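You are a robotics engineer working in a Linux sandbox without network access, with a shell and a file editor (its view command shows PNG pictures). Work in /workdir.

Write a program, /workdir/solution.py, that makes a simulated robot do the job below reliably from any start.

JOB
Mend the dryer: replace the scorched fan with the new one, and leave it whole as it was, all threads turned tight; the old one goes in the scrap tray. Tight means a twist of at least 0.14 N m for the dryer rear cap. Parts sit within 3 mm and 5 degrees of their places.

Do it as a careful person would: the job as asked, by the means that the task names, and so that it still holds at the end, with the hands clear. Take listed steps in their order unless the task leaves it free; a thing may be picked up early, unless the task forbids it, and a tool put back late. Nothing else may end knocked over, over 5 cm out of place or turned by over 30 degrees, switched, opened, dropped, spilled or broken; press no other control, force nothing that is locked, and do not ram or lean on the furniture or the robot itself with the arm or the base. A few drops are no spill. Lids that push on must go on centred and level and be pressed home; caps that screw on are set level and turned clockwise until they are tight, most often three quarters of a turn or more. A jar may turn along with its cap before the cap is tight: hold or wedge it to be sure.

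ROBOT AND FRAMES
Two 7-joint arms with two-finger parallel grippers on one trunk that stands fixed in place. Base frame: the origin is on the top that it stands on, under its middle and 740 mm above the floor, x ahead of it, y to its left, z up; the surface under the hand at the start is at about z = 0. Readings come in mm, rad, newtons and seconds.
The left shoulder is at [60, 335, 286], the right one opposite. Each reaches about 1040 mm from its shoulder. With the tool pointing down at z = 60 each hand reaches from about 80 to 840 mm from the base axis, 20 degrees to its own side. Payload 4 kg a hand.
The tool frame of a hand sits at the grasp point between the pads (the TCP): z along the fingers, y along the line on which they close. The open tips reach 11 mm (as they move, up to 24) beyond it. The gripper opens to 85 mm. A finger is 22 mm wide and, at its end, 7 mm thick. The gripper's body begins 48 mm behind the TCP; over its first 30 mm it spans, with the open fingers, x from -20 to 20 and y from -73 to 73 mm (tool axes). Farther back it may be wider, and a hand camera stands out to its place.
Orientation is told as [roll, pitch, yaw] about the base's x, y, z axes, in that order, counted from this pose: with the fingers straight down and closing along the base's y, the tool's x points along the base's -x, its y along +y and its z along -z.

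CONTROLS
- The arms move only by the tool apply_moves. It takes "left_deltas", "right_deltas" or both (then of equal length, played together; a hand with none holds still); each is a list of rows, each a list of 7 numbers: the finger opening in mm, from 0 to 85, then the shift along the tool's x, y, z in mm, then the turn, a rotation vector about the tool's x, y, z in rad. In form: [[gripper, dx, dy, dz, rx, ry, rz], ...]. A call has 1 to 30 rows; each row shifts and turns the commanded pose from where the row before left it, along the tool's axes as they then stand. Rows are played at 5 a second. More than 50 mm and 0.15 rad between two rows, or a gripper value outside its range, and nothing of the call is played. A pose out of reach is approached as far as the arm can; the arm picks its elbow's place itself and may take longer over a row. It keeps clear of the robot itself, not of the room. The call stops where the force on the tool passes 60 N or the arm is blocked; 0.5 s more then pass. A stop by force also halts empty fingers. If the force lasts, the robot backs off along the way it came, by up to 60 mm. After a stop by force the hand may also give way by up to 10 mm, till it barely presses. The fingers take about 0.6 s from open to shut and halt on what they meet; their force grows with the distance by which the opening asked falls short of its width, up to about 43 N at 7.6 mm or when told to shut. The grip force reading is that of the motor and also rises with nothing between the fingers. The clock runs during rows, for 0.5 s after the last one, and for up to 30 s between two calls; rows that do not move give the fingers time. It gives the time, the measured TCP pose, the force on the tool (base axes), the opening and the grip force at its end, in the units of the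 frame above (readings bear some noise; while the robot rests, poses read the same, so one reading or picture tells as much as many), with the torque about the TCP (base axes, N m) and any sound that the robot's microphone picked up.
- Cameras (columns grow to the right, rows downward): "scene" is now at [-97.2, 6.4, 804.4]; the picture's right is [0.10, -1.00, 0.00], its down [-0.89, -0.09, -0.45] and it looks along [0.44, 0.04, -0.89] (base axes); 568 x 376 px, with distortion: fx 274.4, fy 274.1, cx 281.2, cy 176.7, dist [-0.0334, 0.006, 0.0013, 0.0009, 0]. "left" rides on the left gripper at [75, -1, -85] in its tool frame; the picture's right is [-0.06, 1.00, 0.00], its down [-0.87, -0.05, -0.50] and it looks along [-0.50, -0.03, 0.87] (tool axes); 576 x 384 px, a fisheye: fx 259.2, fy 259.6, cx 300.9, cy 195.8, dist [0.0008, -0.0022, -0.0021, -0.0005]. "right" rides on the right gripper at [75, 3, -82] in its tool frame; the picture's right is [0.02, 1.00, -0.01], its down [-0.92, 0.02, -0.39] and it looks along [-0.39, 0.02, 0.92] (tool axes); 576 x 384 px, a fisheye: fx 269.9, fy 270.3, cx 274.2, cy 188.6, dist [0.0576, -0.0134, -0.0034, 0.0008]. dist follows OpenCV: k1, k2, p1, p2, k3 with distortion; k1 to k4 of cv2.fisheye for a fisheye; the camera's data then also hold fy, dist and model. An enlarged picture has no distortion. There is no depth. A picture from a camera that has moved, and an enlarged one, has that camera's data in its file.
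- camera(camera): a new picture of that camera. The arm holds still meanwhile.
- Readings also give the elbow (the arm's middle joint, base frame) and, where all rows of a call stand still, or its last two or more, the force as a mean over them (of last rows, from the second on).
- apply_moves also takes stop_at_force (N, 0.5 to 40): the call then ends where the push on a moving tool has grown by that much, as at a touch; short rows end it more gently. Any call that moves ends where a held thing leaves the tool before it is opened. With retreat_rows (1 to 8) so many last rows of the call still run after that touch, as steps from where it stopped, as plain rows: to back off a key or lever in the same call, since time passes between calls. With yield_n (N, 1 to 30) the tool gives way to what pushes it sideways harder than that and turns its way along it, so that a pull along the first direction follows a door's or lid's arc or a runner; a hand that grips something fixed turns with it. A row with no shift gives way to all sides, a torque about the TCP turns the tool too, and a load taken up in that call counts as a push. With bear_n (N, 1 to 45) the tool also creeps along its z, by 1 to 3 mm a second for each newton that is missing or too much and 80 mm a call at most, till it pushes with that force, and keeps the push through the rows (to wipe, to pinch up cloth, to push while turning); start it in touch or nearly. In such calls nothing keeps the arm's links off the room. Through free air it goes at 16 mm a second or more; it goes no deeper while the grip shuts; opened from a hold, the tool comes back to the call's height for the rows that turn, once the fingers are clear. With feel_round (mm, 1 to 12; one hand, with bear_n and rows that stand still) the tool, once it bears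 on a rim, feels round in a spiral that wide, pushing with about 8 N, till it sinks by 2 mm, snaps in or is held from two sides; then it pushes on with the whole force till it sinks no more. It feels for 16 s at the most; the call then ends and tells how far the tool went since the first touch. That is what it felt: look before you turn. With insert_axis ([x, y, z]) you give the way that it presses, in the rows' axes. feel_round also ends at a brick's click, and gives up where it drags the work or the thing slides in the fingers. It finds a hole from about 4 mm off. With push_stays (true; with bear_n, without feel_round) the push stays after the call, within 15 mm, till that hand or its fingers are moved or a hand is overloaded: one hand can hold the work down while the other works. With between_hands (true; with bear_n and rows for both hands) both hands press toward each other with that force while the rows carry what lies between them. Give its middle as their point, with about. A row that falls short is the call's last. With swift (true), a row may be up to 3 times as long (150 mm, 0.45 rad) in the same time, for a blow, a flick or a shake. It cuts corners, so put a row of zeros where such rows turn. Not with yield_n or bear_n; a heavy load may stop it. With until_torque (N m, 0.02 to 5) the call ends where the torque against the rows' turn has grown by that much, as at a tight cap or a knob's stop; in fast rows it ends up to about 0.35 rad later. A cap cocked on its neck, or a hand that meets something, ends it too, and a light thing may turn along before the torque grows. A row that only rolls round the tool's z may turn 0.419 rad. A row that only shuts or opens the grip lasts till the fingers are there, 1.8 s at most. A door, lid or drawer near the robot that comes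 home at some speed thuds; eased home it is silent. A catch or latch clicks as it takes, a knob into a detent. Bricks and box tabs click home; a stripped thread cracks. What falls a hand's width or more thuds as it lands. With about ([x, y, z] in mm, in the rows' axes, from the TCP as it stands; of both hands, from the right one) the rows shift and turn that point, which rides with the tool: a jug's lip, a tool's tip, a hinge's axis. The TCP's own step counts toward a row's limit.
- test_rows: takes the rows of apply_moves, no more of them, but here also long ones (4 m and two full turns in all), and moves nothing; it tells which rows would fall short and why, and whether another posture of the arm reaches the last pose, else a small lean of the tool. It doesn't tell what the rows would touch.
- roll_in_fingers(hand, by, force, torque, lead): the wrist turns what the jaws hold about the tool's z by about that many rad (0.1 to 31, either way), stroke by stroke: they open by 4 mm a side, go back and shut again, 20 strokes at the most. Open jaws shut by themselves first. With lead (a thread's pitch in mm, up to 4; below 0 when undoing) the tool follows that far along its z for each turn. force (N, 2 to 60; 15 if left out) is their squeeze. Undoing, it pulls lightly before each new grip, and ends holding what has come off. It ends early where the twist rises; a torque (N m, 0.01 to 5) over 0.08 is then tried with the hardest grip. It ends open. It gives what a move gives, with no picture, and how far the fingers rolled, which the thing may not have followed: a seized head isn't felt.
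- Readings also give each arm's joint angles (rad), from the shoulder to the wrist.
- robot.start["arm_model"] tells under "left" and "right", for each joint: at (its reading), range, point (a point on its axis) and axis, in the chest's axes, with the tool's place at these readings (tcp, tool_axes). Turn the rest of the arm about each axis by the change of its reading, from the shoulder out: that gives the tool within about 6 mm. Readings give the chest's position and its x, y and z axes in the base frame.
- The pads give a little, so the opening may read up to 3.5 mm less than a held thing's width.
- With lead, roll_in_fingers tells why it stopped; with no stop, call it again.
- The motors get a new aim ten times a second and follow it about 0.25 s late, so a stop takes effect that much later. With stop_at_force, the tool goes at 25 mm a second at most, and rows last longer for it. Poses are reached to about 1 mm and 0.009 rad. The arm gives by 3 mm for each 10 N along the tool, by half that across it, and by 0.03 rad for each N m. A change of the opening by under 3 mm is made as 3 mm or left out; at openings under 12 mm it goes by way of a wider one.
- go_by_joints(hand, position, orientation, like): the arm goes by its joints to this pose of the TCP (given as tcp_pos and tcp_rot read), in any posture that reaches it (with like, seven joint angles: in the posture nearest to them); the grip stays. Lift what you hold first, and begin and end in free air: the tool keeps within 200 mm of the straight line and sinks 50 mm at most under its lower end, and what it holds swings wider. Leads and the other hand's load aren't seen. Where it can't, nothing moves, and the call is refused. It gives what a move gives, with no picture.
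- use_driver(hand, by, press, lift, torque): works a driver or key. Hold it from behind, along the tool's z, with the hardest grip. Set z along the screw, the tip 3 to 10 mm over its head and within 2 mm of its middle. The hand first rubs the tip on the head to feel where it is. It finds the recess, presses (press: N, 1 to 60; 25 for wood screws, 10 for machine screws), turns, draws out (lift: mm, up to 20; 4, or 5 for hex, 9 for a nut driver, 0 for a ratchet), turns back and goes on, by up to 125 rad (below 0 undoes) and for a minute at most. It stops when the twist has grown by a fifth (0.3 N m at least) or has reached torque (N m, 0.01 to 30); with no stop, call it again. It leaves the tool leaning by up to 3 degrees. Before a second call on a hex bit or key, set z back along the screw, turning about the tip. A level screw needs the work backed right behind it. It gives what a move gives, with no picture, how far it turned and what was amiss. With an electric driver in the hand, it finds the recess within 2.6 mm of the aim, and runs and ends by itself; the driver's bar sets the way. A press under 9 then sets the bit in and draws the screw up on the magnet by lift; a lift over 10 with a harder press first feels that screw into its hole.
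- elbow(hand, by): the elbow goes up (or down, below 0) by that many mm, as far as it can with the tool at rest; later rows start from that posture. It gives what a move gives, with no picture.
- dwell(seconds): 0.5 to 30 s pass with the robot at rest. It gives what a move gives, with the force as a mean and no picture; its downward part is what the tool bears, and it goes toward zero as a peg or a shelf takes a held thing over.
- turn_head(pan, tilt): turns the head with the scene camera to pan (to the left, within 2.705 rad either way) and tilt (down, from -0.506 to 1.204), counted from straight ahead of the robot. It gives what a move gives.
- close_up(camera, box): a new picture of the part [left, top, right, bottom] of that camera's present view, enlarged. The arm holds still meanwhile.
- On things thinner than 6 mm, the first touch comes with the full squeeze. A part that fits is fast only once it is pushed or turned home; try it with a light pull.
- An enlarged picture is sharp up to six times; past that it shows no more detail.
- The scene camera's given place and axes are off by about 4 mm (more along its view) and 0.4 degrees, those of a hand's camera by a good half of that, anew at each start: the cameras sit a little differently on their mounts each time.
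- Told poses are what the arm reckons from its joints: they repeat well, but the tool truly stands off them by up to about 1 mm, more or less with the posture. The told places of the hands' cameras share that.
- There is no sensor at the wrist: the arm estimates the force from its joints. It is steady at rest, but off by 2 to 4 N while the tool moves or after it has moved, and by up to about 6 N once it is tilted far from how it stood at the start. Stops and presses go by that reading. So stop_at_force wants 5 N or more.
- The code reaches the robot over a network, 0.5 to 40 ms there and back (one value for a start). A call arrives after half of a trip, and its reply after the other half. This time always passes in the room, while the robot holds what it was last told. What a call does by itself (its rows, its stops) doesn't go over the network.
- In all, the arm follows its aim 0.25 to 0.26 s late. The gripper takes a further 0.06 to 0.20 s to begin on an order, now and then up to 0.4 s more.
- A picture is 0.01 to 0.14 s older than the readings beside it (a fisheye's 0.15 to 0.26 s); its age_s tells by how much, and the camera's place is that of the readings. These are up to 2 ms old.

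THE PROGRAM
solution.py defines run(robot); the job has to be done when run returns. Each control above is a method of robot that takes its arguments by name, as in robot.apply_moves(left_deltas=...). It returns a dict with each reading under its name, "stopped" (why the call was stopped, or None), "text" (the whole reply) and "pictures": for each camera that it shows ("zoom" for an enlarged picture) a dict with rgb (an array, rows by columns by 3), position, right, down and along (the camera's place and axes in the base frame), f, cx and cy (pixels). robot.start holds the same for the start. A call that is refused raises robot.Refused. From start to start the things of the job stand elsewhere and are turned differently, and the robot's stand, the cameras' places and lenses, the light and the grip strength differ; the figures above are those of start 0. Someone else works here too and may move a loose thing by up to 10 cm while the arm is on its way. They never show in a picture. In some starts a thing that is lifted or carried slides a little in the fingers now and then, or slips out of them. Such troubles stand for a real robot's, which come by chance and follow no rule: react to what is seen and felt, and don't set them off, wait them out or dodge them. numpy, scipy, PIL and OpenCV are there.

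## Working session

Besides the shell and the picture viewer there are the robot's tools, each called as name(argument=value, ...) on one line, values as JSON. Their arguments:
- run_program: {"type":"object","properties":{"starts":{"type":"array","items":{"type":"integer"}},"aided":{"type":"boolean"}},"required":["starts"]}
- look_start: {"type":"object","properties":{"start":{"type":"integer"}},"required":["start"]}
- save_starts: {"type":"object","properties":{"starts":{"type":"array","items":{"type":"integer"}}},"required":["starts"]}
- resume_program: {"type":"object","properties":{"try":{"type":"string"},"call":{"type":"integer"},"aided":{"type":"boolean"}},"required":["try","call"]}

Start 0 reads:
time: 0.0
left_tcp_pos: [378.3, 499.9, 411.2]
left_tcp_rot: [0.0, 0.002, 0.0]
left_wrist_force: [0.0, 0.0, 0.0]
left_torque: [0.0, 0.0, 0.0]
left_grip_width: 85.2
left_grasp_force: 0.1
left_joint angles: [-0.091, 0.11, 0.469, 1.419, -0.049, 1.627, -2.587]
left_elbow: [108.0, 339.9, 704.0]
right_tcp_pos: [374.9, 34.2, 361.6]
right_tcp_rot: [0.002, -0.002, 0.0]
right_wrist_force: [0.0, 0.0, 0.0]
right_torque: [0.0, 0.0, 0.0]
right_grip_width: 85.2
right_grasp_force: 0.1
right_joint angles: [0.86, 0.407, 0.009, 1.168, -0.003, 1.566, 2.288]
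right_elbow: [172.0, -207.0, 672.0]
chest position: [0.2, 0.0, 285.8]
chest axes: [[1.0, -0.0005, 0.0], [0.0005, 1.0, 0.0], [0.0, 0.0, 1.0]]
head pan, tilt: [0.099, 1.108]
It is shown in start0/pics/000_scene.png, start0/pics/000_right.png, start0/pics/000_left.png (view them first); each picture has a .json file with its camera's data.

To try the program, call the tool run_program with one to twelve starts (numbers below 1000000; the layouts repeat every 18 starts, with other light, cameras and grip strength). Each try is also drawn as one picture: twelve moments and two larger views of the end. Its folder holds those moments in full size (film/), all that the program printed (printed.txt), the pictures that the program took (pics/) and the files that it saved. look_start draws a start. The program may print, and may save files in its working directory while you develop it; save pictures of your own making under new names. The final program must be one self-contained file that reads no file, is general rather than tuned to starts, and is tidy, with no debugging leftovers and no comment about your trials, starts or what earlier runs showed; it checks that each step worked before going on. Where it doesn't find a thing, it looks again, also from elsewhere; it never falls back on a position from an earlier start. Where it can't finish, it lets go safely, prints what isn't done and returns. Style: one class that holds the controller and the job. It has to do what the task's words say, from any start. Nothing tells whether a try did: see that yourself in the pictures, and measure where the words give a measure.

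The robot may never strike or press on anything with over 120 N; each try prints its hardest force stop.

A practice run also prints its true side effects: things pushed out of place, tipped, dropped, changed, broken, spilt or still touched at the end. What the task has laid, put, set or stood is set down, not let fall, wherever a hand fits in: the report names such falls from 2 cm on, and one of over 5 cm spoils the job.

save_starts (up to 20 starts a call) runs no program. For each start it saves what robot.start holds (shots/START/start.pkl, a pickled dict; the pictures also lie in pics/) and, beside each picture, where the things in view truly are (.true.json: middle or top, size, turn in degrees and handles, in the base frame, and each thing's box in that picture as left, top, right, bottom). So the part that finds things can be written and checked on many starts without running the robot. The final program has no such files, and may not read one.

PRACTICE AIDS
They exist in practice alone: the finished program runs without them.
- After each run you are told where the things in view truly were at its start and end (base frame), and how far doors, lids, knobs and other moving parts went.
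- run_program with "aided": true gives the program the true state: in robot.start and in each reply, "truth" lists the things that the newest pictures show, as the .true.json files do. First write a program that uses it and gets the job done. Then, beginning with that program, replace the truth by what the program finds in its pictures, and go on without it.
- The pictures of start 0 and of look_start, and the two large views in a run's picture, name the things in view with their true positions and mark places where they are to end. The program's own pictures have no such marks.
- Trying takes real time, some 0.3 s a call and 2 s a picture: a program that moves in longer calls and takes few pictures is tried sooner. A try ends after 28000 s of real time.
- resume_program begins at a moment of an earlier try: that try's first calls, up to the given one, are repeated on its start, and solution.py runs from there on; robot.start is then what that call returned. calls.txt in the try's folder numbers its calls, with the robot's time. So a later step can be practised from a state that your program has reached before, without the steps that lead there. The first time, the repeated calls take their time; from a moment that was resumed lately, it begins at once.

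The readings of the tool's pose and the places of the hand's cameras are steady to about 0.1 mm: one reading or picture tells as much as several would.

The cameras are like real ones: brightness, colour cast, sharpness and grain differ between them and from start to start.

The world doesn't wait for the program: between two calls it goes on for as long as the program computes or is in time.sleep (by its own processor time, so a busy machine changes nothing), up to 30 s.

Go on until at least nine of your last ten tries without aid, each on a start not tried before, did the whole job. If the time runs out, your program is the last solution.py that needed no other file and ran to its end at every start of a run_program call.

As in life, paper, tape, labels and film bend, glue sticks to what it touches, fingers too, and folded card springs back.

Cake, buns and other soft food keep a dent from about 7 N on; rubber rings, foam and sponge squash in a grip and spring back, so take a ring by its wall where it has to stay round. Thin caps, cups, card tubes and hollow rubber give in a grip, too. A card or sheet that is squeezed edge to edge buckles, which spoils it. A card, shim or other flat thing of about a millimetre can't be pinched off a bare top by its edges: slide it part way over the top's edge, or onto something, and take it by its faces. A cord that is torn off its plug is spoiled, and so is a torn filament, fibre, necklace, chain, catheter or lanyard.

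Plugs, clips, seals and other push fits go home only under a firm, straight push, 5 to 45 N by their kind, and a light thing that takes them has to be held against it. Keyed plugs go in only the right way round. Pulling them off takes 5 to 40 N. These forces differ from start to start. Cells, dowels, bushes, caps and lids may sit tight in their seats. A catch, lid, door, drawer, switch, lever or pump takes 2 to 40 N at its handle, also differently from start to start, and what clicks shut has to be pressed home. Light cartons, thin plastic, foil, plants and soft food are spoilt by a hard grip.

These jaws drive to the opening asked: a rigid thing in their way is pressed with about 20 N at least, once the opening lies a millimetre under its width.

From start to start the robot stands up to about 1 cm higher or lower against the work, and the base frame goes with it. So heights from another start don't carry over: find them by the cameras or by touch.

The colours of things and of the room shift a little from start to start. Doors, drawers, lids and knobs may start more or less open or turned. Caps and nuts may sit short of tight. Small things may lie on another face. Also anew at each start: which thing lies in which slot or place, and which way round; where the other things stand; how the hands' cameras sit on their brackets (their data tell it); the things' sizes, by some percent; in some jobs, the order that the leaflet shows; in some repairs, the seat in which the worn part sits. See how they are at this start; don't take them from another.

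```bash
cd /workdir && ls -laR . | head -50 && cat start0/pics/*.json; nproc; python3 -V; pip list 2>/dev/null | head -50
```

```text
.:
total 16
drwxr-xr-x  4 agent agent 4096 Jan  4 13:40 .
drwxr-xr-x 22 root  root  4096 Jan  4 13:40 ..
drwxr-xr-x  2 agent agent 4096 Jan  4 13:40 pics
drwxr-xr-x  3 agent agent 4096 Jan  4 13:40 start0

./pics:
total 8
drwxr-xr-x 2 agent agent 4096 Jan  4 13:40 .
drwxr-xr-x 4 agent agent 4096 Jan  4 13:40 ..

./start0:
total 12
drwxr-xr-x 3 agent agent 4096 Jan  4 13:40 .
drwxr-xr-x 4 agent agent 4096 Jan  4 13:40 ..
drwxr-xr-x 2 agent agent 4096 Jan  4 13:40 pics

./start0/pics:
total 888
drwxr-xr-x 2 agent agent   4096 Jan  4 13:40 .
drwxr-xr-x 3 agent agent   4096 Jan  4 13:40 ..
-rw-r--r-- 1 agent agent    271 Jan  1  1970 000_left.json
-rw-r--r-- 1 agent agent 259056 Jan  1  1970 000_left.png
-rw-r--r-- 1 agent agent    271 Jan  1  1970 000_right.json
-rw-r--r-- 1 agent agent 271534 Jan  1  1970 000_right.png
-rw-r--r-- 1 agent agent    270 Jan  1  1970 000_scene.json
-rw-r--r-- 1 agent agent 352130 Jan  1  1970 000_scene.png
{"position": [303.6, 499.0, 496.4], "right": [0.057, 0.9983, -0.0047], "down": [0.8658, -0.047, 0.498], "along": [0.497, -0.0325, -0.8671], "f": 259.2, "cx": 300.9, "cy": 195.8, "fy": 259.6, "dist": [0.0008, -0.0022, -0.0021, -0.0005], "model": "fisheye", "age_s": 0.174}{"position": [299.9, 36.8, 444.4], "right": [-0.0214, 0.9997, 0.0122], "down": [0.9197, 0.0149, 0.3925], "along": [0.3922, 0.0196, -0.9197], "f": 269.9, "cx": 274.2, "cy": 188.6, "fy": 270.3, "dist": [0.0576, -0.0134, -0.0034, 0.0008], "model": "fisheye", "age_s": 0.184}{"position": [-97.2, 6.4, 804.4], "right": [0.0991, -0.9951, 0.0], "down": [-0.8902, -0.0887, -0.4469], "along": [0.4447, 0.0443, -0.8946], "f": 274.4, "cx": 281.2, "cy": 176.7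, "fy": 274.1, "dist": [-0.0334, 0.006, 0.0013, 0.0009, 0], "model": "radial", "age_s": 0.048}2
Python 3.13.15
```

View /workdir/start0/pics/000_scene.png

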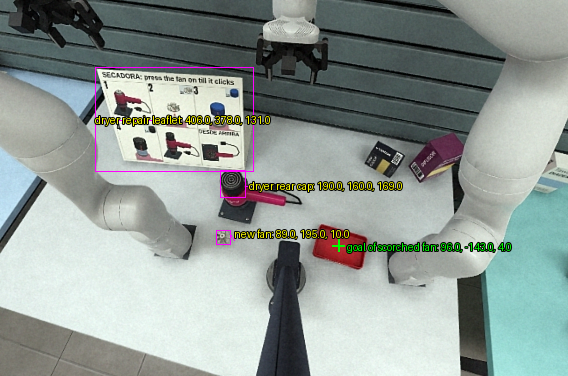

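View /workdir/start0/pics/000_right.png

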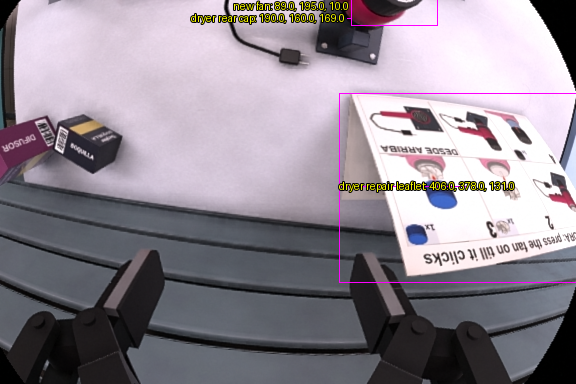

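View /workdir/start0/pics/000_left.png

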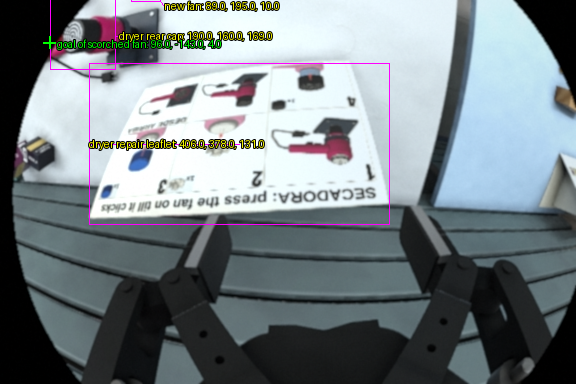

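save_starts(starts=[0,1,2,3,4,5,6,7,8,9,10,11,12,13,14,15,16,17])

```text
shots/0: start.pkl, pics/000_scene.true.json, pics/000_right.true.json, pics/000_left.true.json
shots/1: start.pkl, pics/000_scene.true.json, pics/000_right.true.json, pics/000_left.true.json
shots/2: start.pkl, pics/000_scene.true.json, pics/000_right.true.json, pics/000_left.true.json
shots/3: start.pkl, pics/000_scene.true.json, pics/000_right.true.json, pics/000_left.true.json
shots/4: start.pkl, pics/000_scene.true.json, pics/000_right.true.json, pics/000_left.true.json
shots/5: start.pkl, pics/000_scene.true.json, pics/000_right.true.json, pics/000_left.true.json
shots/6: start.pkl, pics/000_scene.true.json, pics/000_right.true.json, pics/000_left.true.json
shots/7: start.pkl, pics/000_scene.true.json, pics/000_right.true.json, pics/000_left.true.json
shots/8: start.pkl, pics/000_scene.true.json, pics/000_right.true.json, pics/000_left.true.json
shots/9: start.pkl, pics/000_scene.true.json, pics/000_right.true.json, pics/000_left.true.json
shots/10: start.pkl, pics/000_scene.true.json, pics/000_right.true.json, pics/000_left.true.json
shots/11: start.pkl, pics/000_scene.true.json, pics/000_right.true.json, pics/000_left.true.json
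shots/12: start.pkl, pics/000_scene.true.json, pics/000_right.true.json, pics/000_left.true.json
shots/13: start.pkl, pics/000_scene.true.json, pics/000_right.true.json, pics/000_left.true.json
shots/14: start.pkl, pics/000_scene.true.json, pics/000_right.true.json, pics/000_left.true.json
shots/15: start.pkl, pics/000_scene.true.json, pics/000_right.true.json, pics/000_left.true.json
shots/16: start.pkl, pics/000_scene.true.json, pics/000_right.true.json, pics/000_left.true.json
shots/17: start.pkl, pics/000_scene.true.json, pics/000_right.true.json, pics/000_left.true.json
```

```bash
cd /workdir && ls shots/0 shots/0/pics; cat shots/0/pics/000_scene.true.json; echo; python3 -c "
import pickle, numpy as np
d=pickle.load(open('shots/0/start.pkl','rb'))
for k,v in d.items():
    if k=='pictures':
        for c,p in v.items(): print(c,{a:(b.shape if hasattr(b,'shape') and b.ndim==3 else b) for a,b in p.items()})
    else: print(repr(k),repr(v))
"; python3 -c "import cv2,scipy,numpy;print(cv2.__version__,scipy.__version__,numpy.__version__)"; python3 -c "import matplotlib"; python3 -c "import torch"; python3 -c "import sklearn"; free -g
```

```text
shots/0:
pics
start.pkl

shots/0/pics:
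000_left.json
000_left.png
000_left.true.json
000_right.json
000_right.png
000_right.true.json
000_scene.json
000_scene.png
000_scene.true.json
{"time_s": 0.0, "things": [{"name": "new fan", "centre": [89.0, 195.0, 10.0], "size": [40.0, 40.0, 19.0], "yaw": 41.0, "tilt": 0, "foot_top_z": [0.0, 19.0], "box": [216, 230, 230, 244]}, {"name": "dryer rear cap", "centre": [190.0, 160.0, 169.0], "size": [57.0, 57.0, 42.0], "yaw": -154.0, "tilt": 0, "foot_top_z": [148.0, 190.0], "box": [220, 170, 245, 197]}, {"name": "scrap tray", "top": [96.0, -143.0, 4.0], "size": [134.0, 87.0], "yaw": -101.0}, {"name": "dryer repair leaflet", "centre": [406.0, 378.0, 131.0], "size": [415.0, 190.0, 262.0], "yaw": -89.0, "tilt": 0, "foot_top_z": [0.0, 262.0], "box": [95, 67, 253, 171]}]}
'stopped' None
'text' 'time: 0.0\nleft_tcp_pos: [378.3, 499.9, 411.2]\nleft_tcp_rot: [0.0, 0.002, 0.0]\nleft_wrist_force: [0.0, 0.0, 0.0]\nleft_torque: [0.0, 0.0, 0.0]\nleft_grip_width: 85.2\nleft_grasp_force: 0.1\nleft_joint angles: [-0.091, 0.11, 0.469, 1.419, -0.049, 1.627, -2.587]\nleft_elbow: [108.0, 339.9, 704.0]\nright_tcp_pos: [374.9, 34.2, 361.6]\nright_tcp_rot: [0.002, -0.002, 0.0]\nright_wrist_force: [0.0, 0.0, 0.0]\nright_torque: [0.0, 0.0, 0.0]\nright_grip_width: 85.2\nright_grasp_force: 0.1\nright_joint angles: [0.86, 0.407, 0.009, 1.168, -0.003, 1.566, 2.288]\nright_elbow: [172.0, -207.0, 672.0]\nchest position: [0.2, 0.0, 285.8]\nchest axes: [[1.0, -0.0005, 0.0], [0.0005, 1.0, 0.0], [0.0, 0.0, 1.0]]\nhead pan, tilt: [0.099, 1.108]'
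'time' 0.0
'left_tcp_pos' [378.3, 499.9, 411.2]
'left_tcp_rot' [0.0, 0.002, 0.0]
'left_wrist_force' [0.0, 0.0, 0.0]
'left_torque' [0.0, 0.0, 0.0]
'left_grip_width' 85.2
'left_grasp_force' 0.1
'left_joint angles' [-0.091, 0.11, 0.469, 1.419, -0.049, 1.627, -2.587]
'left_elbow' [108.0, 339.9, 704.0]
'right_tcp_pos' [374.9, 34.2, 361.6]
'right_tcp_rot' [0.002, -0.002, 0.0]
'right_wrist_force' [0.0, 0.0, 0.0]
'right_torque' [0.0, 0.0, 0.0]
'right_grip_width' 85.2
'right_grasp_force' 0.1
'right_joint angles' [0.86, 0.407, 0.009, 1.168, -0.003, 1.566, 2.288]
'right_elbow' [172.0, -207.0, 672.0]
'chest position' [0.2, 0.0, 285.8]
'chest axes' [[1.0, -0.0005, 0.0], [0.0005, 1.0, 0.0], [0.0, 0.0, 1.0]]
'head pan, tilt' [0.099, 1.108]
scene {'position': array([-97.2,   6.4, 804.4]), 'right': array([ 0.0991, -0.9951,  0.    ]), 'down': array([-0.8902, -0.0887, -0.4469]), 'along': array([ 0.4447,  0.0443, -0.8946]), 'f': 274.4, 'cx': 281.2, 'cy': 176.7, 'fy': 274.1, 'dist': array([-0.0334,  0.006 ,  0.0013,  0.0009,  0.    ]), 'model': 'radial', 'age_s': 0.048, 'rgb': (376, 568, 3)}
right {'position': array([299.9,  36.8, 444.4]), 'right': array([-0.0214,  0.9997,  0.0122]), 'down': array([0.9197, 0.0149, 0.3925]), 'along': array([ 0.3922,  0.0196, -0.9197]), 'f': 269.9, 'cx': 274.2, 'cy': 188.6, 'fy': 270.3, 'dist': array([ 0.0576, -0.0134, -0.0034,  0.0008]), 'model': 'fisheye', 'age_s': 0.184, 'rgb': (384, 576, 3)}
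left {'position': array([303.6, 499. , 496.4]), 'right': array([ 0.057 ,  0.9983, -0.0047]), 'down': array([ 0.8658, -0.047 ,  0.498 ]), 'along': array([ 0.497 , -0.0325, -0.8671]), 'f': 259.2, 'cx': 300.9, 'cy': 195.8, 'fy': 259.6, 'dist': array([ 0.0008, -0.0022, -0.0021, -0.0005]), 'model': 'fisheye', 'age_s': 0.174, 'rgb': (384, 576, 3)}
'arm_model' {'left': {'at': [-0.09058, 0.10943, 0.47002, 1.41808, -0.04939, 1.62682, -2.58588], 'range': [[-3.05433, 3.05433], [-2.19911, 2.19911], [-3.05433, 3.05433], [0.03491, 2.53073], [-3.05433, 3.05433], [-2.04204, 2.04204], [-3.05433, 3.05433]], 'point': [[60.0, 330.0, -128.3], [59.5, 335.4, 0.0], [81.8, 343.8, 209.2], [108.1, 340.5, 418.0], [288.3, 444.8, 429.1], [378.2, 500.4, 434.9], [378.2, 500.2, 267.5]], 'axis': [[0.0, 0.0, -1.0], [-0.0904, 0.9959, 0.0], [0.1087, 0.0099, 0.994], [-0.529, 0.8472, 0.0494], [0.8484, 0.5265, 0.055], [-0.5273, 0.8497, 0.0002], [-0.0009, -0.0003, -1.0]], 'slides': [False, False, False, False, False, False, False], 'tcp': [378.0, 500.2, 125.4], 'tool_axes': [[-1.0, 0.0003, 0.0009], [0.0003, 1.0, -0.0003], [-0.0009, -0.0003, -1.0]]}, 'right': {'at': [0.86097, 0.40666, 0.0089, 1.16763, -0.00314, 1.56521, 2.28865], 'range': [[-3.05433, 3.05433], [-2.19911, 2.19911], [-3.05433, 3.05433], [0.03491, 2.53073], [-3.05433, 3.05433], [-2.04204, 2.04204], [-3.05433, 3.05433]], 'point': [[60.0, -330.0, -128.3], [64.1, -333.5, 0.0], [123.1, -274.5, 193.3], [172.6, -207.2, 386.4], [304.9, -46.0, 385.7], [374.5, 33.8, 385.3], [374.6, 34.2, 217.8]], 'axis': [[0.0, 0.0, 1.0], [-0.7585, 0.6517, 0.0], [-0.2578, -0.3001, -0.9184], [-0.7531, 0.6579, -0.0035], [-0.6579, -0.7531, 0.0036], [-0.7531, 0.6579, -0.0004], [-0.0016, -0.0012, 1.0]], 'slides': [False, False, False, False, False, False, False], 'tcp': [374.8,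 34.3, 75.8], 'tool_axes': [[-1.0, 0.0002, -0.0016], [0.0002, 1.0, 0.0012], [0.0016, 0.0012, -1.0]]}}
4.12.0 1.16.1 2.3.5
               total        used        free      shared  buff/cache   available
Mem:               3           0           3           0           0           3
Swap:              0           0           0Traceback (most recent call last):
  File "<string>", line 1, in <module>
    import matplotlib
ModuleNotFoundError: No module named 'matplotlib'
Traceback (most recent call last):
  File "<string>", line 1, in <module>
    import torch
ModuleNotFoundError: No module named 'torch'
Traceback (most recent call last):
  File "<string>", line 1, in <module>
    import sklearn
ModuleNotFoundError: No module named 'sklearn'
```

```bash
cd /workdir && mkdir -p v && python3 -c "
import pickle, numpy as np, json, cv2
ims=[]
for s in range(18):
    d=pickle.load(open(f'shots/{s}/start.pkl','rb'))
    t=json.load(open(f'shots/{s}/pics/000_scene.true.json'))
    print(s, d['left_tcp_pos'], d['right_tcp_pos'], d['head pan, tilt'], d['chest position'],d['pictures']['scene']['position'], [d['pictures'][c]['rgb'].shape[:2] for c in ('scene','left','right')],[ (d['pictures'][c]['model'],d['pictures'][c]['f']) for c in ('scene','left','right')])
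    for th in t['things']: print('    ',{k:v for k,v in th.items() if k!='box'})
    im=cv2.resize(d['pictures']['scene']['rgb'],(568,376)).copy()
    cv2.putText(im,str(s),(10,30),0,1,(255,255,0),2)
    ims.append(im)
for k in range(2):
    g=np.vstack([np.hstack(ims[k*9+i*3:k*9+i*3+3]) for i in range(3)])
    cv2.imwrite(f'v/grid{k}.png',g[:,:,::-1])
"
```

```text
0 [378.3, 499.9, 411.2] [374.9, 34.2, 361.6] [0.099, 1.108] [0.2, 0.0, 285.8] [-97.2   6.4 804.4] [(376, 568), (384, 576), (384, 576)] [('radial', 274.4), ('fisheye', 259.2), ('fisheye', 269.9)]
     {'name': 'new fan', 'centre': [89.0, 195.0, 10.0], 'size': [40.0, 40.0, 19.0], 'yaw': 41.0, 'tilt': 0, 'foot_top_z': [0.0, 19.0]}
     {'name': 'dryer rear cap', 'centre': [190.0, 160.0, 169.0], 'size': [57.0, 57.0, 42.0], 'yaw': -154.0, 'tilt': 0, 'foot_top_z': [148.0, 190.0]}
     {'name': 'scrap tray', 'top': [96.0, -143.0, 4.0], 'size': [134.0, 87.0], 'yaw': -101.0}
     {'name': 'dryer repair leaflet', 'centre': [406.0, 378.0, 131.0], 'size': [415.0, 190.0, 262.0], 'yaw': -89.0, 'tilt': 0, 'foot_top_z': [0.0, 262.0]}Traceback (most recent call last):
  File "<string>", line 7, in <module>
    print(s, d['left_tcp_pos'], d['right_tcp_pos'], d['head pan, tilt'], d['chest position'],d['pictures']['scene']['position'], [d['pictures'][c]['rgb'].shape[:2] for c in ('scene','left','right')],[ (d['pictures'][c]['model'],d['pictures'][c]['f']) for c in ('scene','left','right')])
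                                                    ~^^^^^^^^^^^^^^^^^^
KeyError: 'head pan, tilt'
```

View /workdir/v/grid0.png

```text
The path /workdir/v/grid0.png does not exist. Please provide a valid path.
```

View /workdir/v/grid1.png

```text
The path /workdir/v/grid1.png does not exist. Please provide a valid path.
```

```bash
cd /workdir && mkdir -p v && python3 -c "
import pickle, numpy as np, json, cv2
ims=[]
for s in range(18):
    d=pickle.load(open(f'shots/{s}/start.pkl','rb'))
    t=json.load(open(f'shots/{s}/pics/000_scene.true.json'))
    if s<3: print(d.keys())
    print(s, d.get('left_tcp_pos'), d.get('right_tcp_pos'), d.get('head pan, tilt'), d.get('chest position'),d['pictures']['scene']['position'], [d['pictures'][c]['rgb'].shape[:2] for c in d['pictures']],[ (c,d['pictures'][c].get('model'),d['pictures'][c]['f']) for c in d['pictures']])
    for th in t['things']: print('    ',{k:v for k,v in th.items() if k!='box'})
    im=cv2.resize(d['pictures']['scene']['rgb'],(568,376)).copy()
    cv2.putText(im,str(s),(10,30),0,1,(255,255,0),2)
    ims.append(im)
for k in range(2):
    g=np.vstack([np.hstack(ims[k*9+i*3:k*9+i*3+3]) for i in range(3)])
    cv2.imwrite(f'v/grid{k}.png',g[:,:,::-1])
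"
```

```text
dict_keys(['stopped', 'text', 'time', 'left_tcp_pos', 'left_tcp_rot', 'left_wrist_force', 'left_torque', 'left_grip_width', 'left_grasp_force', 'left_joint angles', 'left_elbow', 'right_tcp_pos', 'right_tcp_rot', 'right_wrist_force', 'right_torque', 'right_grip_width', 'right_grasp_force', 'right_joint angles', 'right_elbow', 'chest position', 'chest axes', 'head pan, tilt', 'pictures', 'arm_model'])
0 [378.3, 499.9, 411.2] [374.9, 34.2, 361.6] [0.099, 1.108] [0.2, 0.0, 285.8] [-97.2   6.4 804.4] [(376, 568), (384, 576), (384, 576)] [('scene', 'radial', 274.4), ('right', 'fisheye', 269.9), ('left', 'fisheye', 259.2)]
     {'name': 'new fan', 'centre': [89.0, 195.0, 10.0], 'size': [40.0, 40.0, 19.0], 'yaw': 41.0, 'tilt': 0, 'foot_top_z': [0.0, 19.0]}
     {'name': 'dryer rear cap', 'centre': [190.0, 160.0, 169.0], 'size': [57.0, 57.0, 42.0], 'yaw': -154.0, 'tilt': 0, 'foot_top_z': [148.0, 190.0]}
     {'name': 'scrap tray', 'top': [96.0, -143.0, 4.0], 'size': [134.0, 87.0], 'yaw': -101.0}
     {'name': 'dryer repair leaflet', 'centre': [406.0, 378.0, 131.0], 'size': [415.0, 190.0, 262.0], 'yaw': -89.0, 'tilt': 0, 'foot_top_z': [0.0, 262.0]}
dict_keys(['stopped', 'text', 'time', 'left_tcp_pos', 'left_tcp_rot', 'left_wrist_force', 'left_torque', 'left_grip_width', 'left_grasp_force', 'left_joint angles', 'left_elbow', 'right_tcp_pos', 'right_tcp_rot', 'right_wrist_force', 'right_torque', 'right_grip_width', 'right_grasp_force', 'right_joint angles', 'right_elbow', 'chest position', 'chest axes', 'pictures', 'arm_model'])
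1 [341.2, 308.4, 405.8] [459.3, -23.8, 364.4] None [-0.0, -0.3, 285.7] [-1355.4 -1432.8   681.1] [(376, 568), (384, 576), (384, 576)] [('scene', 'radial', 523.6), ('right', 'fisheye', 253.6), ('left', 'fisheye', 255.2)]
     {'name': 'new fan', 'centre': [147.0, 246.0, 9.0], 'size': [40.0, 40.0, 20.0], 'yaw': 141.0, 'tilt': 0, 'foot_top_z': [-1.0, 19.0]}
     {'name': 'dryer rear cap', 'centre': [196.0, 113.0, 172.0], 'size': [59.0, 59.0, 43.0], 'yaw': -141.0, 'tilt': 0, 'foot_top_z': [150.0, 193.0]}
     {'name': 'scrap tray', 'top': [121.0, -192.0, 3.0], 'size': [127.0, 90.0], 'yaw': -93.0}
     {'name': 'dryer repair leaflet', 'centre': [423.0, 322.0, 136.0], 'size': [435.0, 200.0, 275.0], 'yaw': -90.0, 'tilt': 0, 'foot_top_z': [-1.0, 274.0]}
     {'name': 'comb nozzle box', 'centre': [470.0, -283.0, 48.0], 'size': [65.0, 51.0, 98.0], 'yaw': -101.0, 'tilt': 0, 'foot_top_z': [-1.0, 97.0]}
dict_keys(['stopped', 'text', 'time', 'left_tcp_pos', 'left_tcp_rot', 'left_wrist_force', 'left_torque', 'left_grip_width', 'left_grasp_force', 'left_joint angles', 'left_elbow', 'right_tcp_pos', 'right_tcp_rot', 'right_wrist_force', 'right_torque', 'right_grip_width', 'right_grasp_force', 'right_joint angles', 'right_elbow', 'chest position', 'chest axes', 'head pan, tilt', 'pictures', 'arm_model'])
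2 [379.8, 389.0, 451.9] [369.8, -68.3, 431.8] [0.016, 1.213] [-0.0, -0.0, 285.9] [-104.6    0.9  798. ] [(376, 568), (384, 576), (384, 576)] [('scene', 'radial', 226.0), ('right', 'fisheye', 263.9), ('left', 'fisheye', 270.6)]
     {'name': 'new fan', 'centre': [205.0, 290.0, 3.0], 'size': [42.0, 42.0, 21.0], 'yaw': -54.0, 'tilt': 0, 'foot_top_z': [-7.0, 14.0]}
     {'name': 'dryer rear cap', 'centre': [214.0, 104.0, 172.0], 'size': [61.0, 61.0, 45.0], 'yaw': -101.0, 'tilt': 0, 'foot_top_z': [149.0, 194.0]}
     {'name': 'scrap tray', 'top': [88.0, -188.0, -3.0], 'size': [129.0, 87.0], 'yaw': -109.0}
     {'name': 'dryer repair leaflet', 'centre': [461.0, 210.0, 120.0], 'size': [404.0, 185.0, 255.0], 'yaw': -112.0, 'tilt': 0, 'foot_top_z': [-7.0, 248.0]}
3 [333.9, 315.4, 403.1] [375.9, -12.2, 399.1] None [0.1, -0.1, 285.8] [-865.6 -862.5 1409.9] [(376, 568), (384, 576), (384, 576)] [('scene', 'radial', 528.8), ('right', 'fisheye', 273.5), ('left', 'fisheye', 274.8)]
     {'name': 'new fan', 'centre': [260.0, 313.0, 4.0], 'size': [39.0, 39.0, 19.0], 'yaw': -155.0, 'tilt': 0, 'foot_top_z': [-6.0, 13.0]}
     {'name': 'dryer rear cap', 'centre': [347.0, 173.0, 160.0], 'size': [57.0, 57.0, 41.0], 'yaw': 24.0, 'tilt': 0, 'foot_top_z': [139.0, 180.0]}
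     {'name': 'scrap tray', 'top': [262.0, -104.0, -2.0], 'size': [130.0, 89.0], 'yaw': -111.0}
     {'name': 'dryer repair leaflet', 'centre': [579.0, 433.0, 128.0], 'size': [424.0, 195.0, 268.0], 'yaw': -91.0, 'tilt': 0, 'foot_top_z': [-6.0, 262.0]}
     {'name': 'scrap tray', 'centre': [262.0, -104.0, 8.0], 'size': [135.0, 95.0, 27.0], 'yaw': -111.0, 'tilt': 0, 'foot_top_z': [-6.0, 22.0]}
4 [285.5, 245.0, 442.8] [375.4, -20.3, 408.8] [0.08, 1.232] [-0.0, 0.0, 285.9] [-106.3    4.4  797. ] [(376, 568), (384, 576), (384, 576)] [('scene', 'radial', 302.9), ('right', 'fisheye', 255.2), ('left', 'fisheye', 270.6)]
     {'name': 'new fan', 'centre': [197.0, 270.0, 10.0], 'size': [42.0, 42.0, 21.0], 'yaw': 51.0, 'tilt': 0, 'foot_top_z': [0.0, 20.0]}
     {'name': 'dryer rear cap', 'centre': [148.0, 99.0, 179.0], 'size': [61.0, 61.0, 45.0], 'yaw': -176.0, 'tilt': 0, 'foot_top_z': [157.0, 201.0]}
     {'name': 'scrap tray', 'top': [66.0, -180.0, 3.0], 'size': [133.0, 90.0], 'yaw': -90.0}
     {'name': 'dryer repair leaflet', 'centre': [396.0, 392.0, 136.0], 'size': [432.0, 198.0, 273.0], 'yaw': -104.0, 'tilt': 0, 'foot_top_z': [0.0, 272.0]}
5 [383.9, 384.4, 425.4] [376.0, -16.7, 442.9] None [0.2, -0.1, 286.0] [-1474.   -989.5   995.8] [(376, 568), (384, 576), (384, 576)] [('scene', 'radial', 513.3), ('right', 'fisheye', 261.6), ('left', 'fisheye', 235.7)]
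     {'name': 'new fan', 'centre': [209.0, 254.0, 8.0], 'size': [38.0, 38.0, 19.0], 'yaw': -76.0, 'tilt': 0, 'foot_top_z': [-2.0, 17.0]}
     {'name': 'dryer rear cap', 'centre': [286.0, 139.0, 162.0], 'size': [55.0, 55.0, 40.0], 'yaw': -52.0, 'tilt': 0, 'foot_top_z': [141.0, 182.0]}
     {'name': 'scrap tray', 'top': [195.0, -137.0, 2.0], 'size': [129.0, 89.0], 'yaw': -87.0}
     {'name': 'dryer repair leaflet', 'centre': [496.0, 461.0, 133.0], 'size': [426.0, 195.0, 269.0], 'yaw': -107.0, 'tilt': 0, 'foot_top_z': [-2.0, 267.0]}
6 [393.8, 238.7, 365.5] [369.8, -69.9, 429.6] None [0.0, -0.2, 286.0] [-1097.   -633.2   856.1] [(376, 568), (384, 576), (384, 576)] [('scene', 'radial', 508.2), ('right', 'fisheye', 268.1), ('left', 'fisheye', 258.6)]
     {'name': 'new fan', 'centre': [413.0, 197.0, 3.0], 'size': [41.0, 41.0, 20.0], 'yaw': 104.0, 'tilt': 0, 'foot_top_z': [-7.0, 14.0]}
     {'name': 'dryer rear cap', 'centre': [308.0, 96.0, 167.0], 'size': [60.0, 60.0, 43.0], 'yaw': -126.0, 'tilt': 0, 'foot_top_z': [145.0, 189.0]}
     {'name': 'scrap tray', 'top': [82.0, -127.0, -3.0], 'size': [124.0, 88.0], 'yaw': -127.0}
     {'name': 'dryer repair leaflet', 'centre': [628.0, 158.0, 131.0], 'size': [435.0, 200.0, 275.0], 'yaw': -124.0, 'tilt': 0, 'foot_top_z': [-7.0, 268.0]}
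7 [328.3, 184.2, 379.8] [453.3, -80.0, 334.5] [0.197, 1.159] [0.1, -0.0, 285.8] [-101.8   11.6  801.2] [(376, 568), (384, 576), (384, 576)] [('scene', 'radial', 276.8), ('right', 'fisheye', 258.8), ('left', 'fisheye', 235.6)]
     {'name': 'new fan', 'centre': [139.0, 197.0, 3.0], 'size': [40.0, 40.0, 20.0], 'yaw': 61.0, 'tilt': 0, 'foot_top_z': [-7.0, 13.0]}
     {'name': 'dryer rear cap', 'centre': [186.0, 91.0, 163.0], 'size': [58.0, 58.0, 42.0], 'yaw': -83.0, 'tilt': 0, 'foot_top_z': [142.0, 184.0]}
     {'name': 'scrap tray', 'top': [161.0, -222.0, -3.0], 'size': [124.0, 94.0], 'yaw': -76.0}
     {'name': 'dryer repair leaflet', 'centre': [348.0, 302.0, 120.0], 'size': [400.0, 184.0, 253.0], 'yaw': -89.0, 'tilt': 0, 'foot_top_z': [-7.0, 246.0]}
     {'name': 'comb nozzle box', 'centre': [515.0, -314.0, 30.0], 'size': [72.0, 48.0, 97.0], 'yaw': 46.0, 'tilt': 90, 'foot_top_z': [-7.0, 66.0]}
     {'name': 'diffuser nozzle box', 'centre': [511.0, -429.0, 68.0], 'size': [91.0, 66.0, 149.0], 'yaw': -32.0, 'tilt': 0, 'foot_top_z': [-7.0, 143.0]}
8 [418.6, 466.6, 397.9] [375.8, 13.8, 396.3] None [0.1, -0.1, 285.8] [ -956.2 -1280.6   608.6] [(376, 568), (384, 576), (384, 576)] [('scene', 'radial', 508.2), ('right', 'fisheye', 256.1), ('left', 'fisheye', 262.0)]
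     {'name': 'new fan', 'centre': [176.0, 302.0, 8.0], 'size': [44.0, 44.0, 21.0], 'yaw': -58.0, 'tilt': 0, 'foot_top_z': [-2.0, 19.0]}
     {'name': 'dryer rear cap', 'centre': [206.0, 140.0, 182.0], 'size': [63.0, 63.0, 46.0], 'yaw': -96.0, 'tilt': 0, 'foot_top_z': [159.0, 205.0]}
     {'name': 'scrap tray', 'top': [123.0, -158.0, 2.0], 'size': [125.0, 87.0], 'yaw': -95.0}
     {'name': 'dryer repair leaflet', 'centre': [458.0, 303.0, 141.0], 'size': [455.0, 209.0, 287.0], 'yaw': -103.0, 'tilt': 0, 'foot_top_z': [-2.0, 285.0]}
9 [369.3, 72.7, 401.3] [405.7, -215.8, 366.6] [-0.112, 1.136] [0.1, -0.2, 285.9] [-99.3  -6.8 802.5] [(376, 568), (384, 576), (384, 576)] [('scene', 'radial', 305.2), ('right', 'fisheye', 283.3), ('left', 'fisheye', 247.3)]
     {'name': 'new fan', 'centre': [358.0, 101.0, 9.0], 'size': [41.0, 41.0, 20.0], 'yaw': 80.0, 'tilt': 0, 'foot_top_z': [-1.0, 19.0]}
     {'name': 'dryer rear cap', 'centre': [269.0, 27.0, 172.0], 'size': [60.0, 60.0, 43.0], 'yaw': -123.0, 'tilt': 0, 'foot_top_z': [151.0, 194.0]}
     {'name': 'scrap tray', 'top': [34.0, -183.0, 3.0], 'size': [128.0, 92.0], 'yaw': -124.0}
     {'name': 'dryer repair leaflet', 'centre': [550.0, 69.0, 130.0], 'size': [415.0, 190.0, 262.0], 'yaw': -125.0, 'tilt': 0, 'foot_top_z': [-1.0, 261.0]}
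     {'name': 'comb nozzle box', 'centre': [288.0, -460.0, 53.0], 'size': [68.0, 50.0, 108.0], 'yaw': -137.0, 'tilt': 0, 'foot_top_z': [-1.0, 106.0]}
10 [389.7, 490.9, 413.8] [374.6, 32.5, 353.6] [0.297, 1.178] [0.0, 0.0, 285.7] [-104.5   16.9  800.1] [(376, 568), (384, 576), (384, 576)] [('scene', 'radial', 241.3), ('right', 'fisheye', 261.4), ('left', 'fisheye', 265.3)]
     {'name': 'new fan', 'centre': [154.0, 109.0, 2.0], 'size': [39.0, 39.0, 19.0], 'yaw': -133.0, 'tilt': 0, 'foot_top_z': [-7.0, 12.0]}
     {'name': 'dryer rear cap', 'centre': [204.0, 205.0, 158.0], 'size': [57.0, 57.0, 42.0], 'yaw': -82.0, 'tilt': 0, 'foot_top_z': [138.0, 179.0]}
     {'name': 'scrap tray', 'top': [188.0, -84.0, -4.0], 'size': [127.0, 89.0], 'yaw': -79.0}
     {'name': 'dryer repair leaflet', 'centre': [285.0, 555.0, 130.0], 'size': [434.0, 199.0, 274.0], 'yaw': -92.0, 'tilt': 0, 'foot_top_z': [-7.0, 267.0]}
     {'name': 'comb nozzle box', 'centre': [541.0, -142.0, 45.0], 'size': [71.0, 46.0, 105.0], 'yaw': -101.0, 'tilt': 0, 'foot_top_z': [-7.0, 98.0]}
     {'name': 'scrap tray', 'centre': [188.0, -84.0, 6.0], 'size': [133.0, 95.0, 26.0], 'yaw': -79.0, 'tilt': 0, 'foot_top_z': [-7.0, 19.0]}
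11 [386.9, 480.2, 386.1] [376.3, 5.4, 351.3] [0.335, 1.084] [0.1, 0.2, 285.8] [-98.8  21.3 805.9] [(376, 568), (384, 576), (384, 576)] [('scene', 'radial', 237.1), ('right', 'fisheye', 276.0), ('left', 'fisheye', 257.7)]
     {'name': 'new fan', 'centre': [222.0, 340.0, 1.0], 'size': [43.0, 43.0, 21.0], 'yaw': 43.0, 'tilt': 0, 'foot_top_z': [-9.0, 12.0]}
     {'name': 'dryer rear cap', 'centre': [283.0, 235.0, 174.0], 'size': [63.0, 63.0, 46.0], 'yaw': 101.0, 'tilt': 0, 'foot_top_z': [151.0, 197.0]}
     {'name': 'scrap tray', 'top': [274.0, -81.0, -5.0], 'size': [132.0, 91.0], 'yaw': -78.0}
     {'name': 'dryer repair leaflet', 'centre': [494.0, 451.0, 120.0], 'size': [408.0, 187.0, 258.0], 'yaw': -80.0, 'tilt': 0, 'foot_top_z': [-9.0, 249.0]}
     {'name': 'scrap tray', 'centre': [274.0, -81.0, 5.0], 'size': [138.0, 97.0, 28.0], 'yaw': -78.0, 'tilt': 0, 'foot_top_z': [-9.0, 18.0]}
     {'name': 'comb nozzle box', 'centre': [620.0, -168.0, 16.0], 'size': [74.0, 51.0, 107.0], 'yaw': -64.0, 'tilt': 90, 'foot_top_z': [-9.0, 42.0]}
12 [318.6, 200.3, 437.1] [453.6, -74.0, 412.4] [0.206, 1.152] [0.1, -0.1, 285.9] [-101.4   12.2  801.6] [(376, 568), (384, 576), (384, 576)] [('scene', 'radial', 299.4), ('right', 'fisheye', 235.7), ('left', 'fisheye', 272.1)]
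     {'name': 'new fan', 'centre': [137.0, -53.0, 4.0], 'size': [41.0, 41.0, 20.0], 'yaw': -143.0, 'tilt': 0, 'foot_top_z': [-6.0, 14.0]}
     {'name': 'dryer rear cap', 'centre': [167.0, 136.0, 168.0], 'size': [60.0, 60.0, 44.0], 'yaw': -85.0, 'tilt': 0, 'foot_top_z': [146.0, 190.0]}
     {'name': 'scrap tray', 'top': [148.0, -172.0, -3.0], 'size': [134.0, 93.0], 'yaw': -85.0}
     {'name': 'comb nozzle box', 'centre': [472.0, -266.0, 48.0], 'size': [74.0, 49.0, 108.0], 'yaw': -57.0, 'tilt': 0, 'foot_top_z': [-6.0, 101.0]}
     {'name': 'dryer repair leaflet', 'centre': [344.0, 407.0, 121.0], 'size': [403.0, 185.0, 255.0], 'yaw': -99.0, 'tilt': 0, 'foot_top_z': [-6.0, 248.0]}
13 [459.0, 290.6, 371.5] [365.6, -88.2, 392.2] [-0.328, 1.009] [0.0, -0.2, 285.8] [-94.  -22.5 810.9] [(376, 568), (384, 576), (384, 576)] [('scene', 'radial', 298.5), ('right', 'fisheye', 249.6), ('left', 'fisheye', 258.7)]
     {'name': 'new fan', 'centre': [217.0, 108.0, 3.0], 'size': [40.0, 40.0, 20.0], 'yaw': 32.0, 'tilt': 0, 'foot_top_z': [-7.0, 13.0]}
     {'name': 'dryer rear cap', 'centre': [312.0, 147.0, 164.0], 'size': [59.0, 59.0, 43.0], 'yaw': 46.0, 'tilt': 0, 'foot_top_z': [143.0, 186.0]}
     {'name': 'scrap tray', 'top': [222.0, -160.0, -3.0], 'size': [131.0, 89.0], 'yaw': -107.0}
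     {'name': 'dryer repair leaflet', 'centre': [462.0, 441.0, 136.0], 'size': [453.0, 208.0, 286.0], 'yaw': -82.0, 'tilt': 0, 'foot_top_z': [-7.0, 279.0]}
     {'name': 'scrap tray', 'centre': [222.0, -160.0, 6.0], 'size': [136.0, 95.0, 27.0], 'yaw': -107.0, 'tilt': 0, 'foot_top_z': [-7.0, 20.0]}
14 [350.0, 138.5, 449.3] [329.1, -183.4, 471.4] None [0.1, -0.0, 285.8] [-1471.3  -596.9  1599.7] [(376, 568), (384, 576), (384, 576)] [('scene', 'radial', 518.4), ('right', 'fisheye', 271.7), ('left', 'fisheye', 282.8)]
     {'name': 'new fan', 'centre': [357.0, 135.0, 7.0], 'size': [44.0, 44.0, 21.0], 'yaw': -119.0, 'tilt': 0, 'foot_top_z': [-4.0, 18.0]}
     {'name': 'dryer rear cap', 'centre': [259.0, 26.0, 181.0], 'size': [63.0, 63.0, 46.0], 'yaw': -129.0, 'tilt': 0, 'foot_top_z': [157.0, 204.0]}
     {'name': 'scrap tray', 'top': [30.0, -180.0, 0.0], 'size': [130.0, 93.0], 'yaw': -118.0}
15 [358.8, 112.8, 418.0] [367.0, -277.4, 394.2] None [0.0, 0.0, 285.8] [-1672.8  -927.1  1023.1] [(376, 568), (384, 576), (384, 576)] [('scene', 'radial', 523.6), ('right', 'fisheye', 250.6), ('left', 'fisheye', 270.7)]
     {'name': 'new fan', 'centre': [252.0, 133.0, 7.0], 'size': [40.0, 40.0, 19.0], 'yaw': -63.0, 'tilt': 0, 'foot_top_z': [-3.0, 17.0]}
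     {'name': 'dryer rear cap', 'centre': [205.0, 9.0, 166.0], 'size': [57.0, 57.0, 42.0], 'yaw': 163.0, 'tilt': 0, 'foot_top_z': [145.0, 187.0]}
     {'name': 'scrap tray', 'top': [6.0, -192.0, 1.0], 'size': [132.0, 93.0], 'yaw': -113.0}
     {'name': 'dryer repair leaflet', 'centre': [505.0, 93.0, 120.0], 'size': [389.0, 178.0, 246.0], 'yaw': -119.0, 'tilt': 0, 'foot_top_z': [-3.0, 243.0]}
     {'name': 'comb nozzle box', 'centre': [215.0, -485.0, 44.0], 'size': [73.0, 50.0, 94.0], 'yaw': -166.0, 'tilt': 0, 'foot_top_z': [-3.0, 91.0]}
16 [324.2, 191.0, 389.0] [355.6, -122.0, 440.9] None [-0.0, 0.1, 285.9] [-1467.1    41.6  1514.1] [(376, 568), (384, 576), (384, 576)] [('scene', 'radial', 508.2), ('right', 'fisheye', 266.7), ('left', 'fisheye', 269.7)]
     {'name': 'new fan', 'centre': [414.0, 125.0, 6.0], 'size': [40.0, 40.0, 20.0], 'yaw': 126.0, 'tilt': 0, 'foot_top_z': [-4.0, 16.0]}
     {'name': 'dryer rear cap', 'centre': [311.0, 73.0, 164.0], 'size': [58.0, 58.0, 42.0], 'yaw': 41.0, 'tilt': 0, 'foot_top_z': [143.0, 185.0]}
     {'name': 'scrap tray', 'top': [90.0, -103.0, 0.0], 'size': [124.0, 87.0], 'yaw': -145.0}
     {'name': 'dryer repair leaflet', 'centre': [620.0, 51.0, 123.0], 'size': [401.0, 184.0, 253.0], 'yaw': -134.0, 'tilt': 0, 'foot_top_z': [-4.0, 249.0]}
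17 [394.8, 236.5, 374.0] [366.0, -87.3, 329.4] [0.103, 1.164] [0.2, 0.2, 286.0] [-101.2    6.   801. ] [(376, 568), (384, 576), (384, 576)] [('scene', 'radial', 306.7), ('right', 'fisheye', 247.9), ('left', 'fisheye', 267.1)]
     {'name': 'new fan', 'centre': [271.0, 199.0, 7.0], 'size': [38.0, 38.0, 19.0], 'yaw': 27.0, 'tilt': 0, 'foot_top_z': [-2.0, 17.0]}
     {'name': 'dryer rear cap', 'centre': [191.0, 93.0, 159.0], 'size': [55.0, 55.0, 40.0], 'yaw': -77.0, 'tilt': 0, 'foot_top_z': [139.0, 179.0]}
     {'name': 'scrap tray', 'top': [191.0, -235.0, 2.0], 'size': [124.0, 87.0], 'yaw': -88.0}
     {'name': 'comb nozzle box', 'centre': [542.0, -280.0, 33.0], 'size': [71.0, 47.0, 104.0], 'yaw': -146.0, 'tilt': 90, 'foot_top_z': [-2.0, 69.0]}
     {'name': 'scrap tray', 'centre': [191.0, -235.0, 12.0], 'size': [129.0, 93.0, 28.0], 'yaw': -88.0, 'tilt': 0, 'foot_top_z': [-2.0, 26.0]}
     {'name': 'dryer repair leaflet', 'centre': [292.0, 481.0, 126.0], 'size': [405.0, 186.0, 256.0], 'yaw': -68.0, 'tilt': 0, 'foot_top_z': [-2.0, 254.0]}
```

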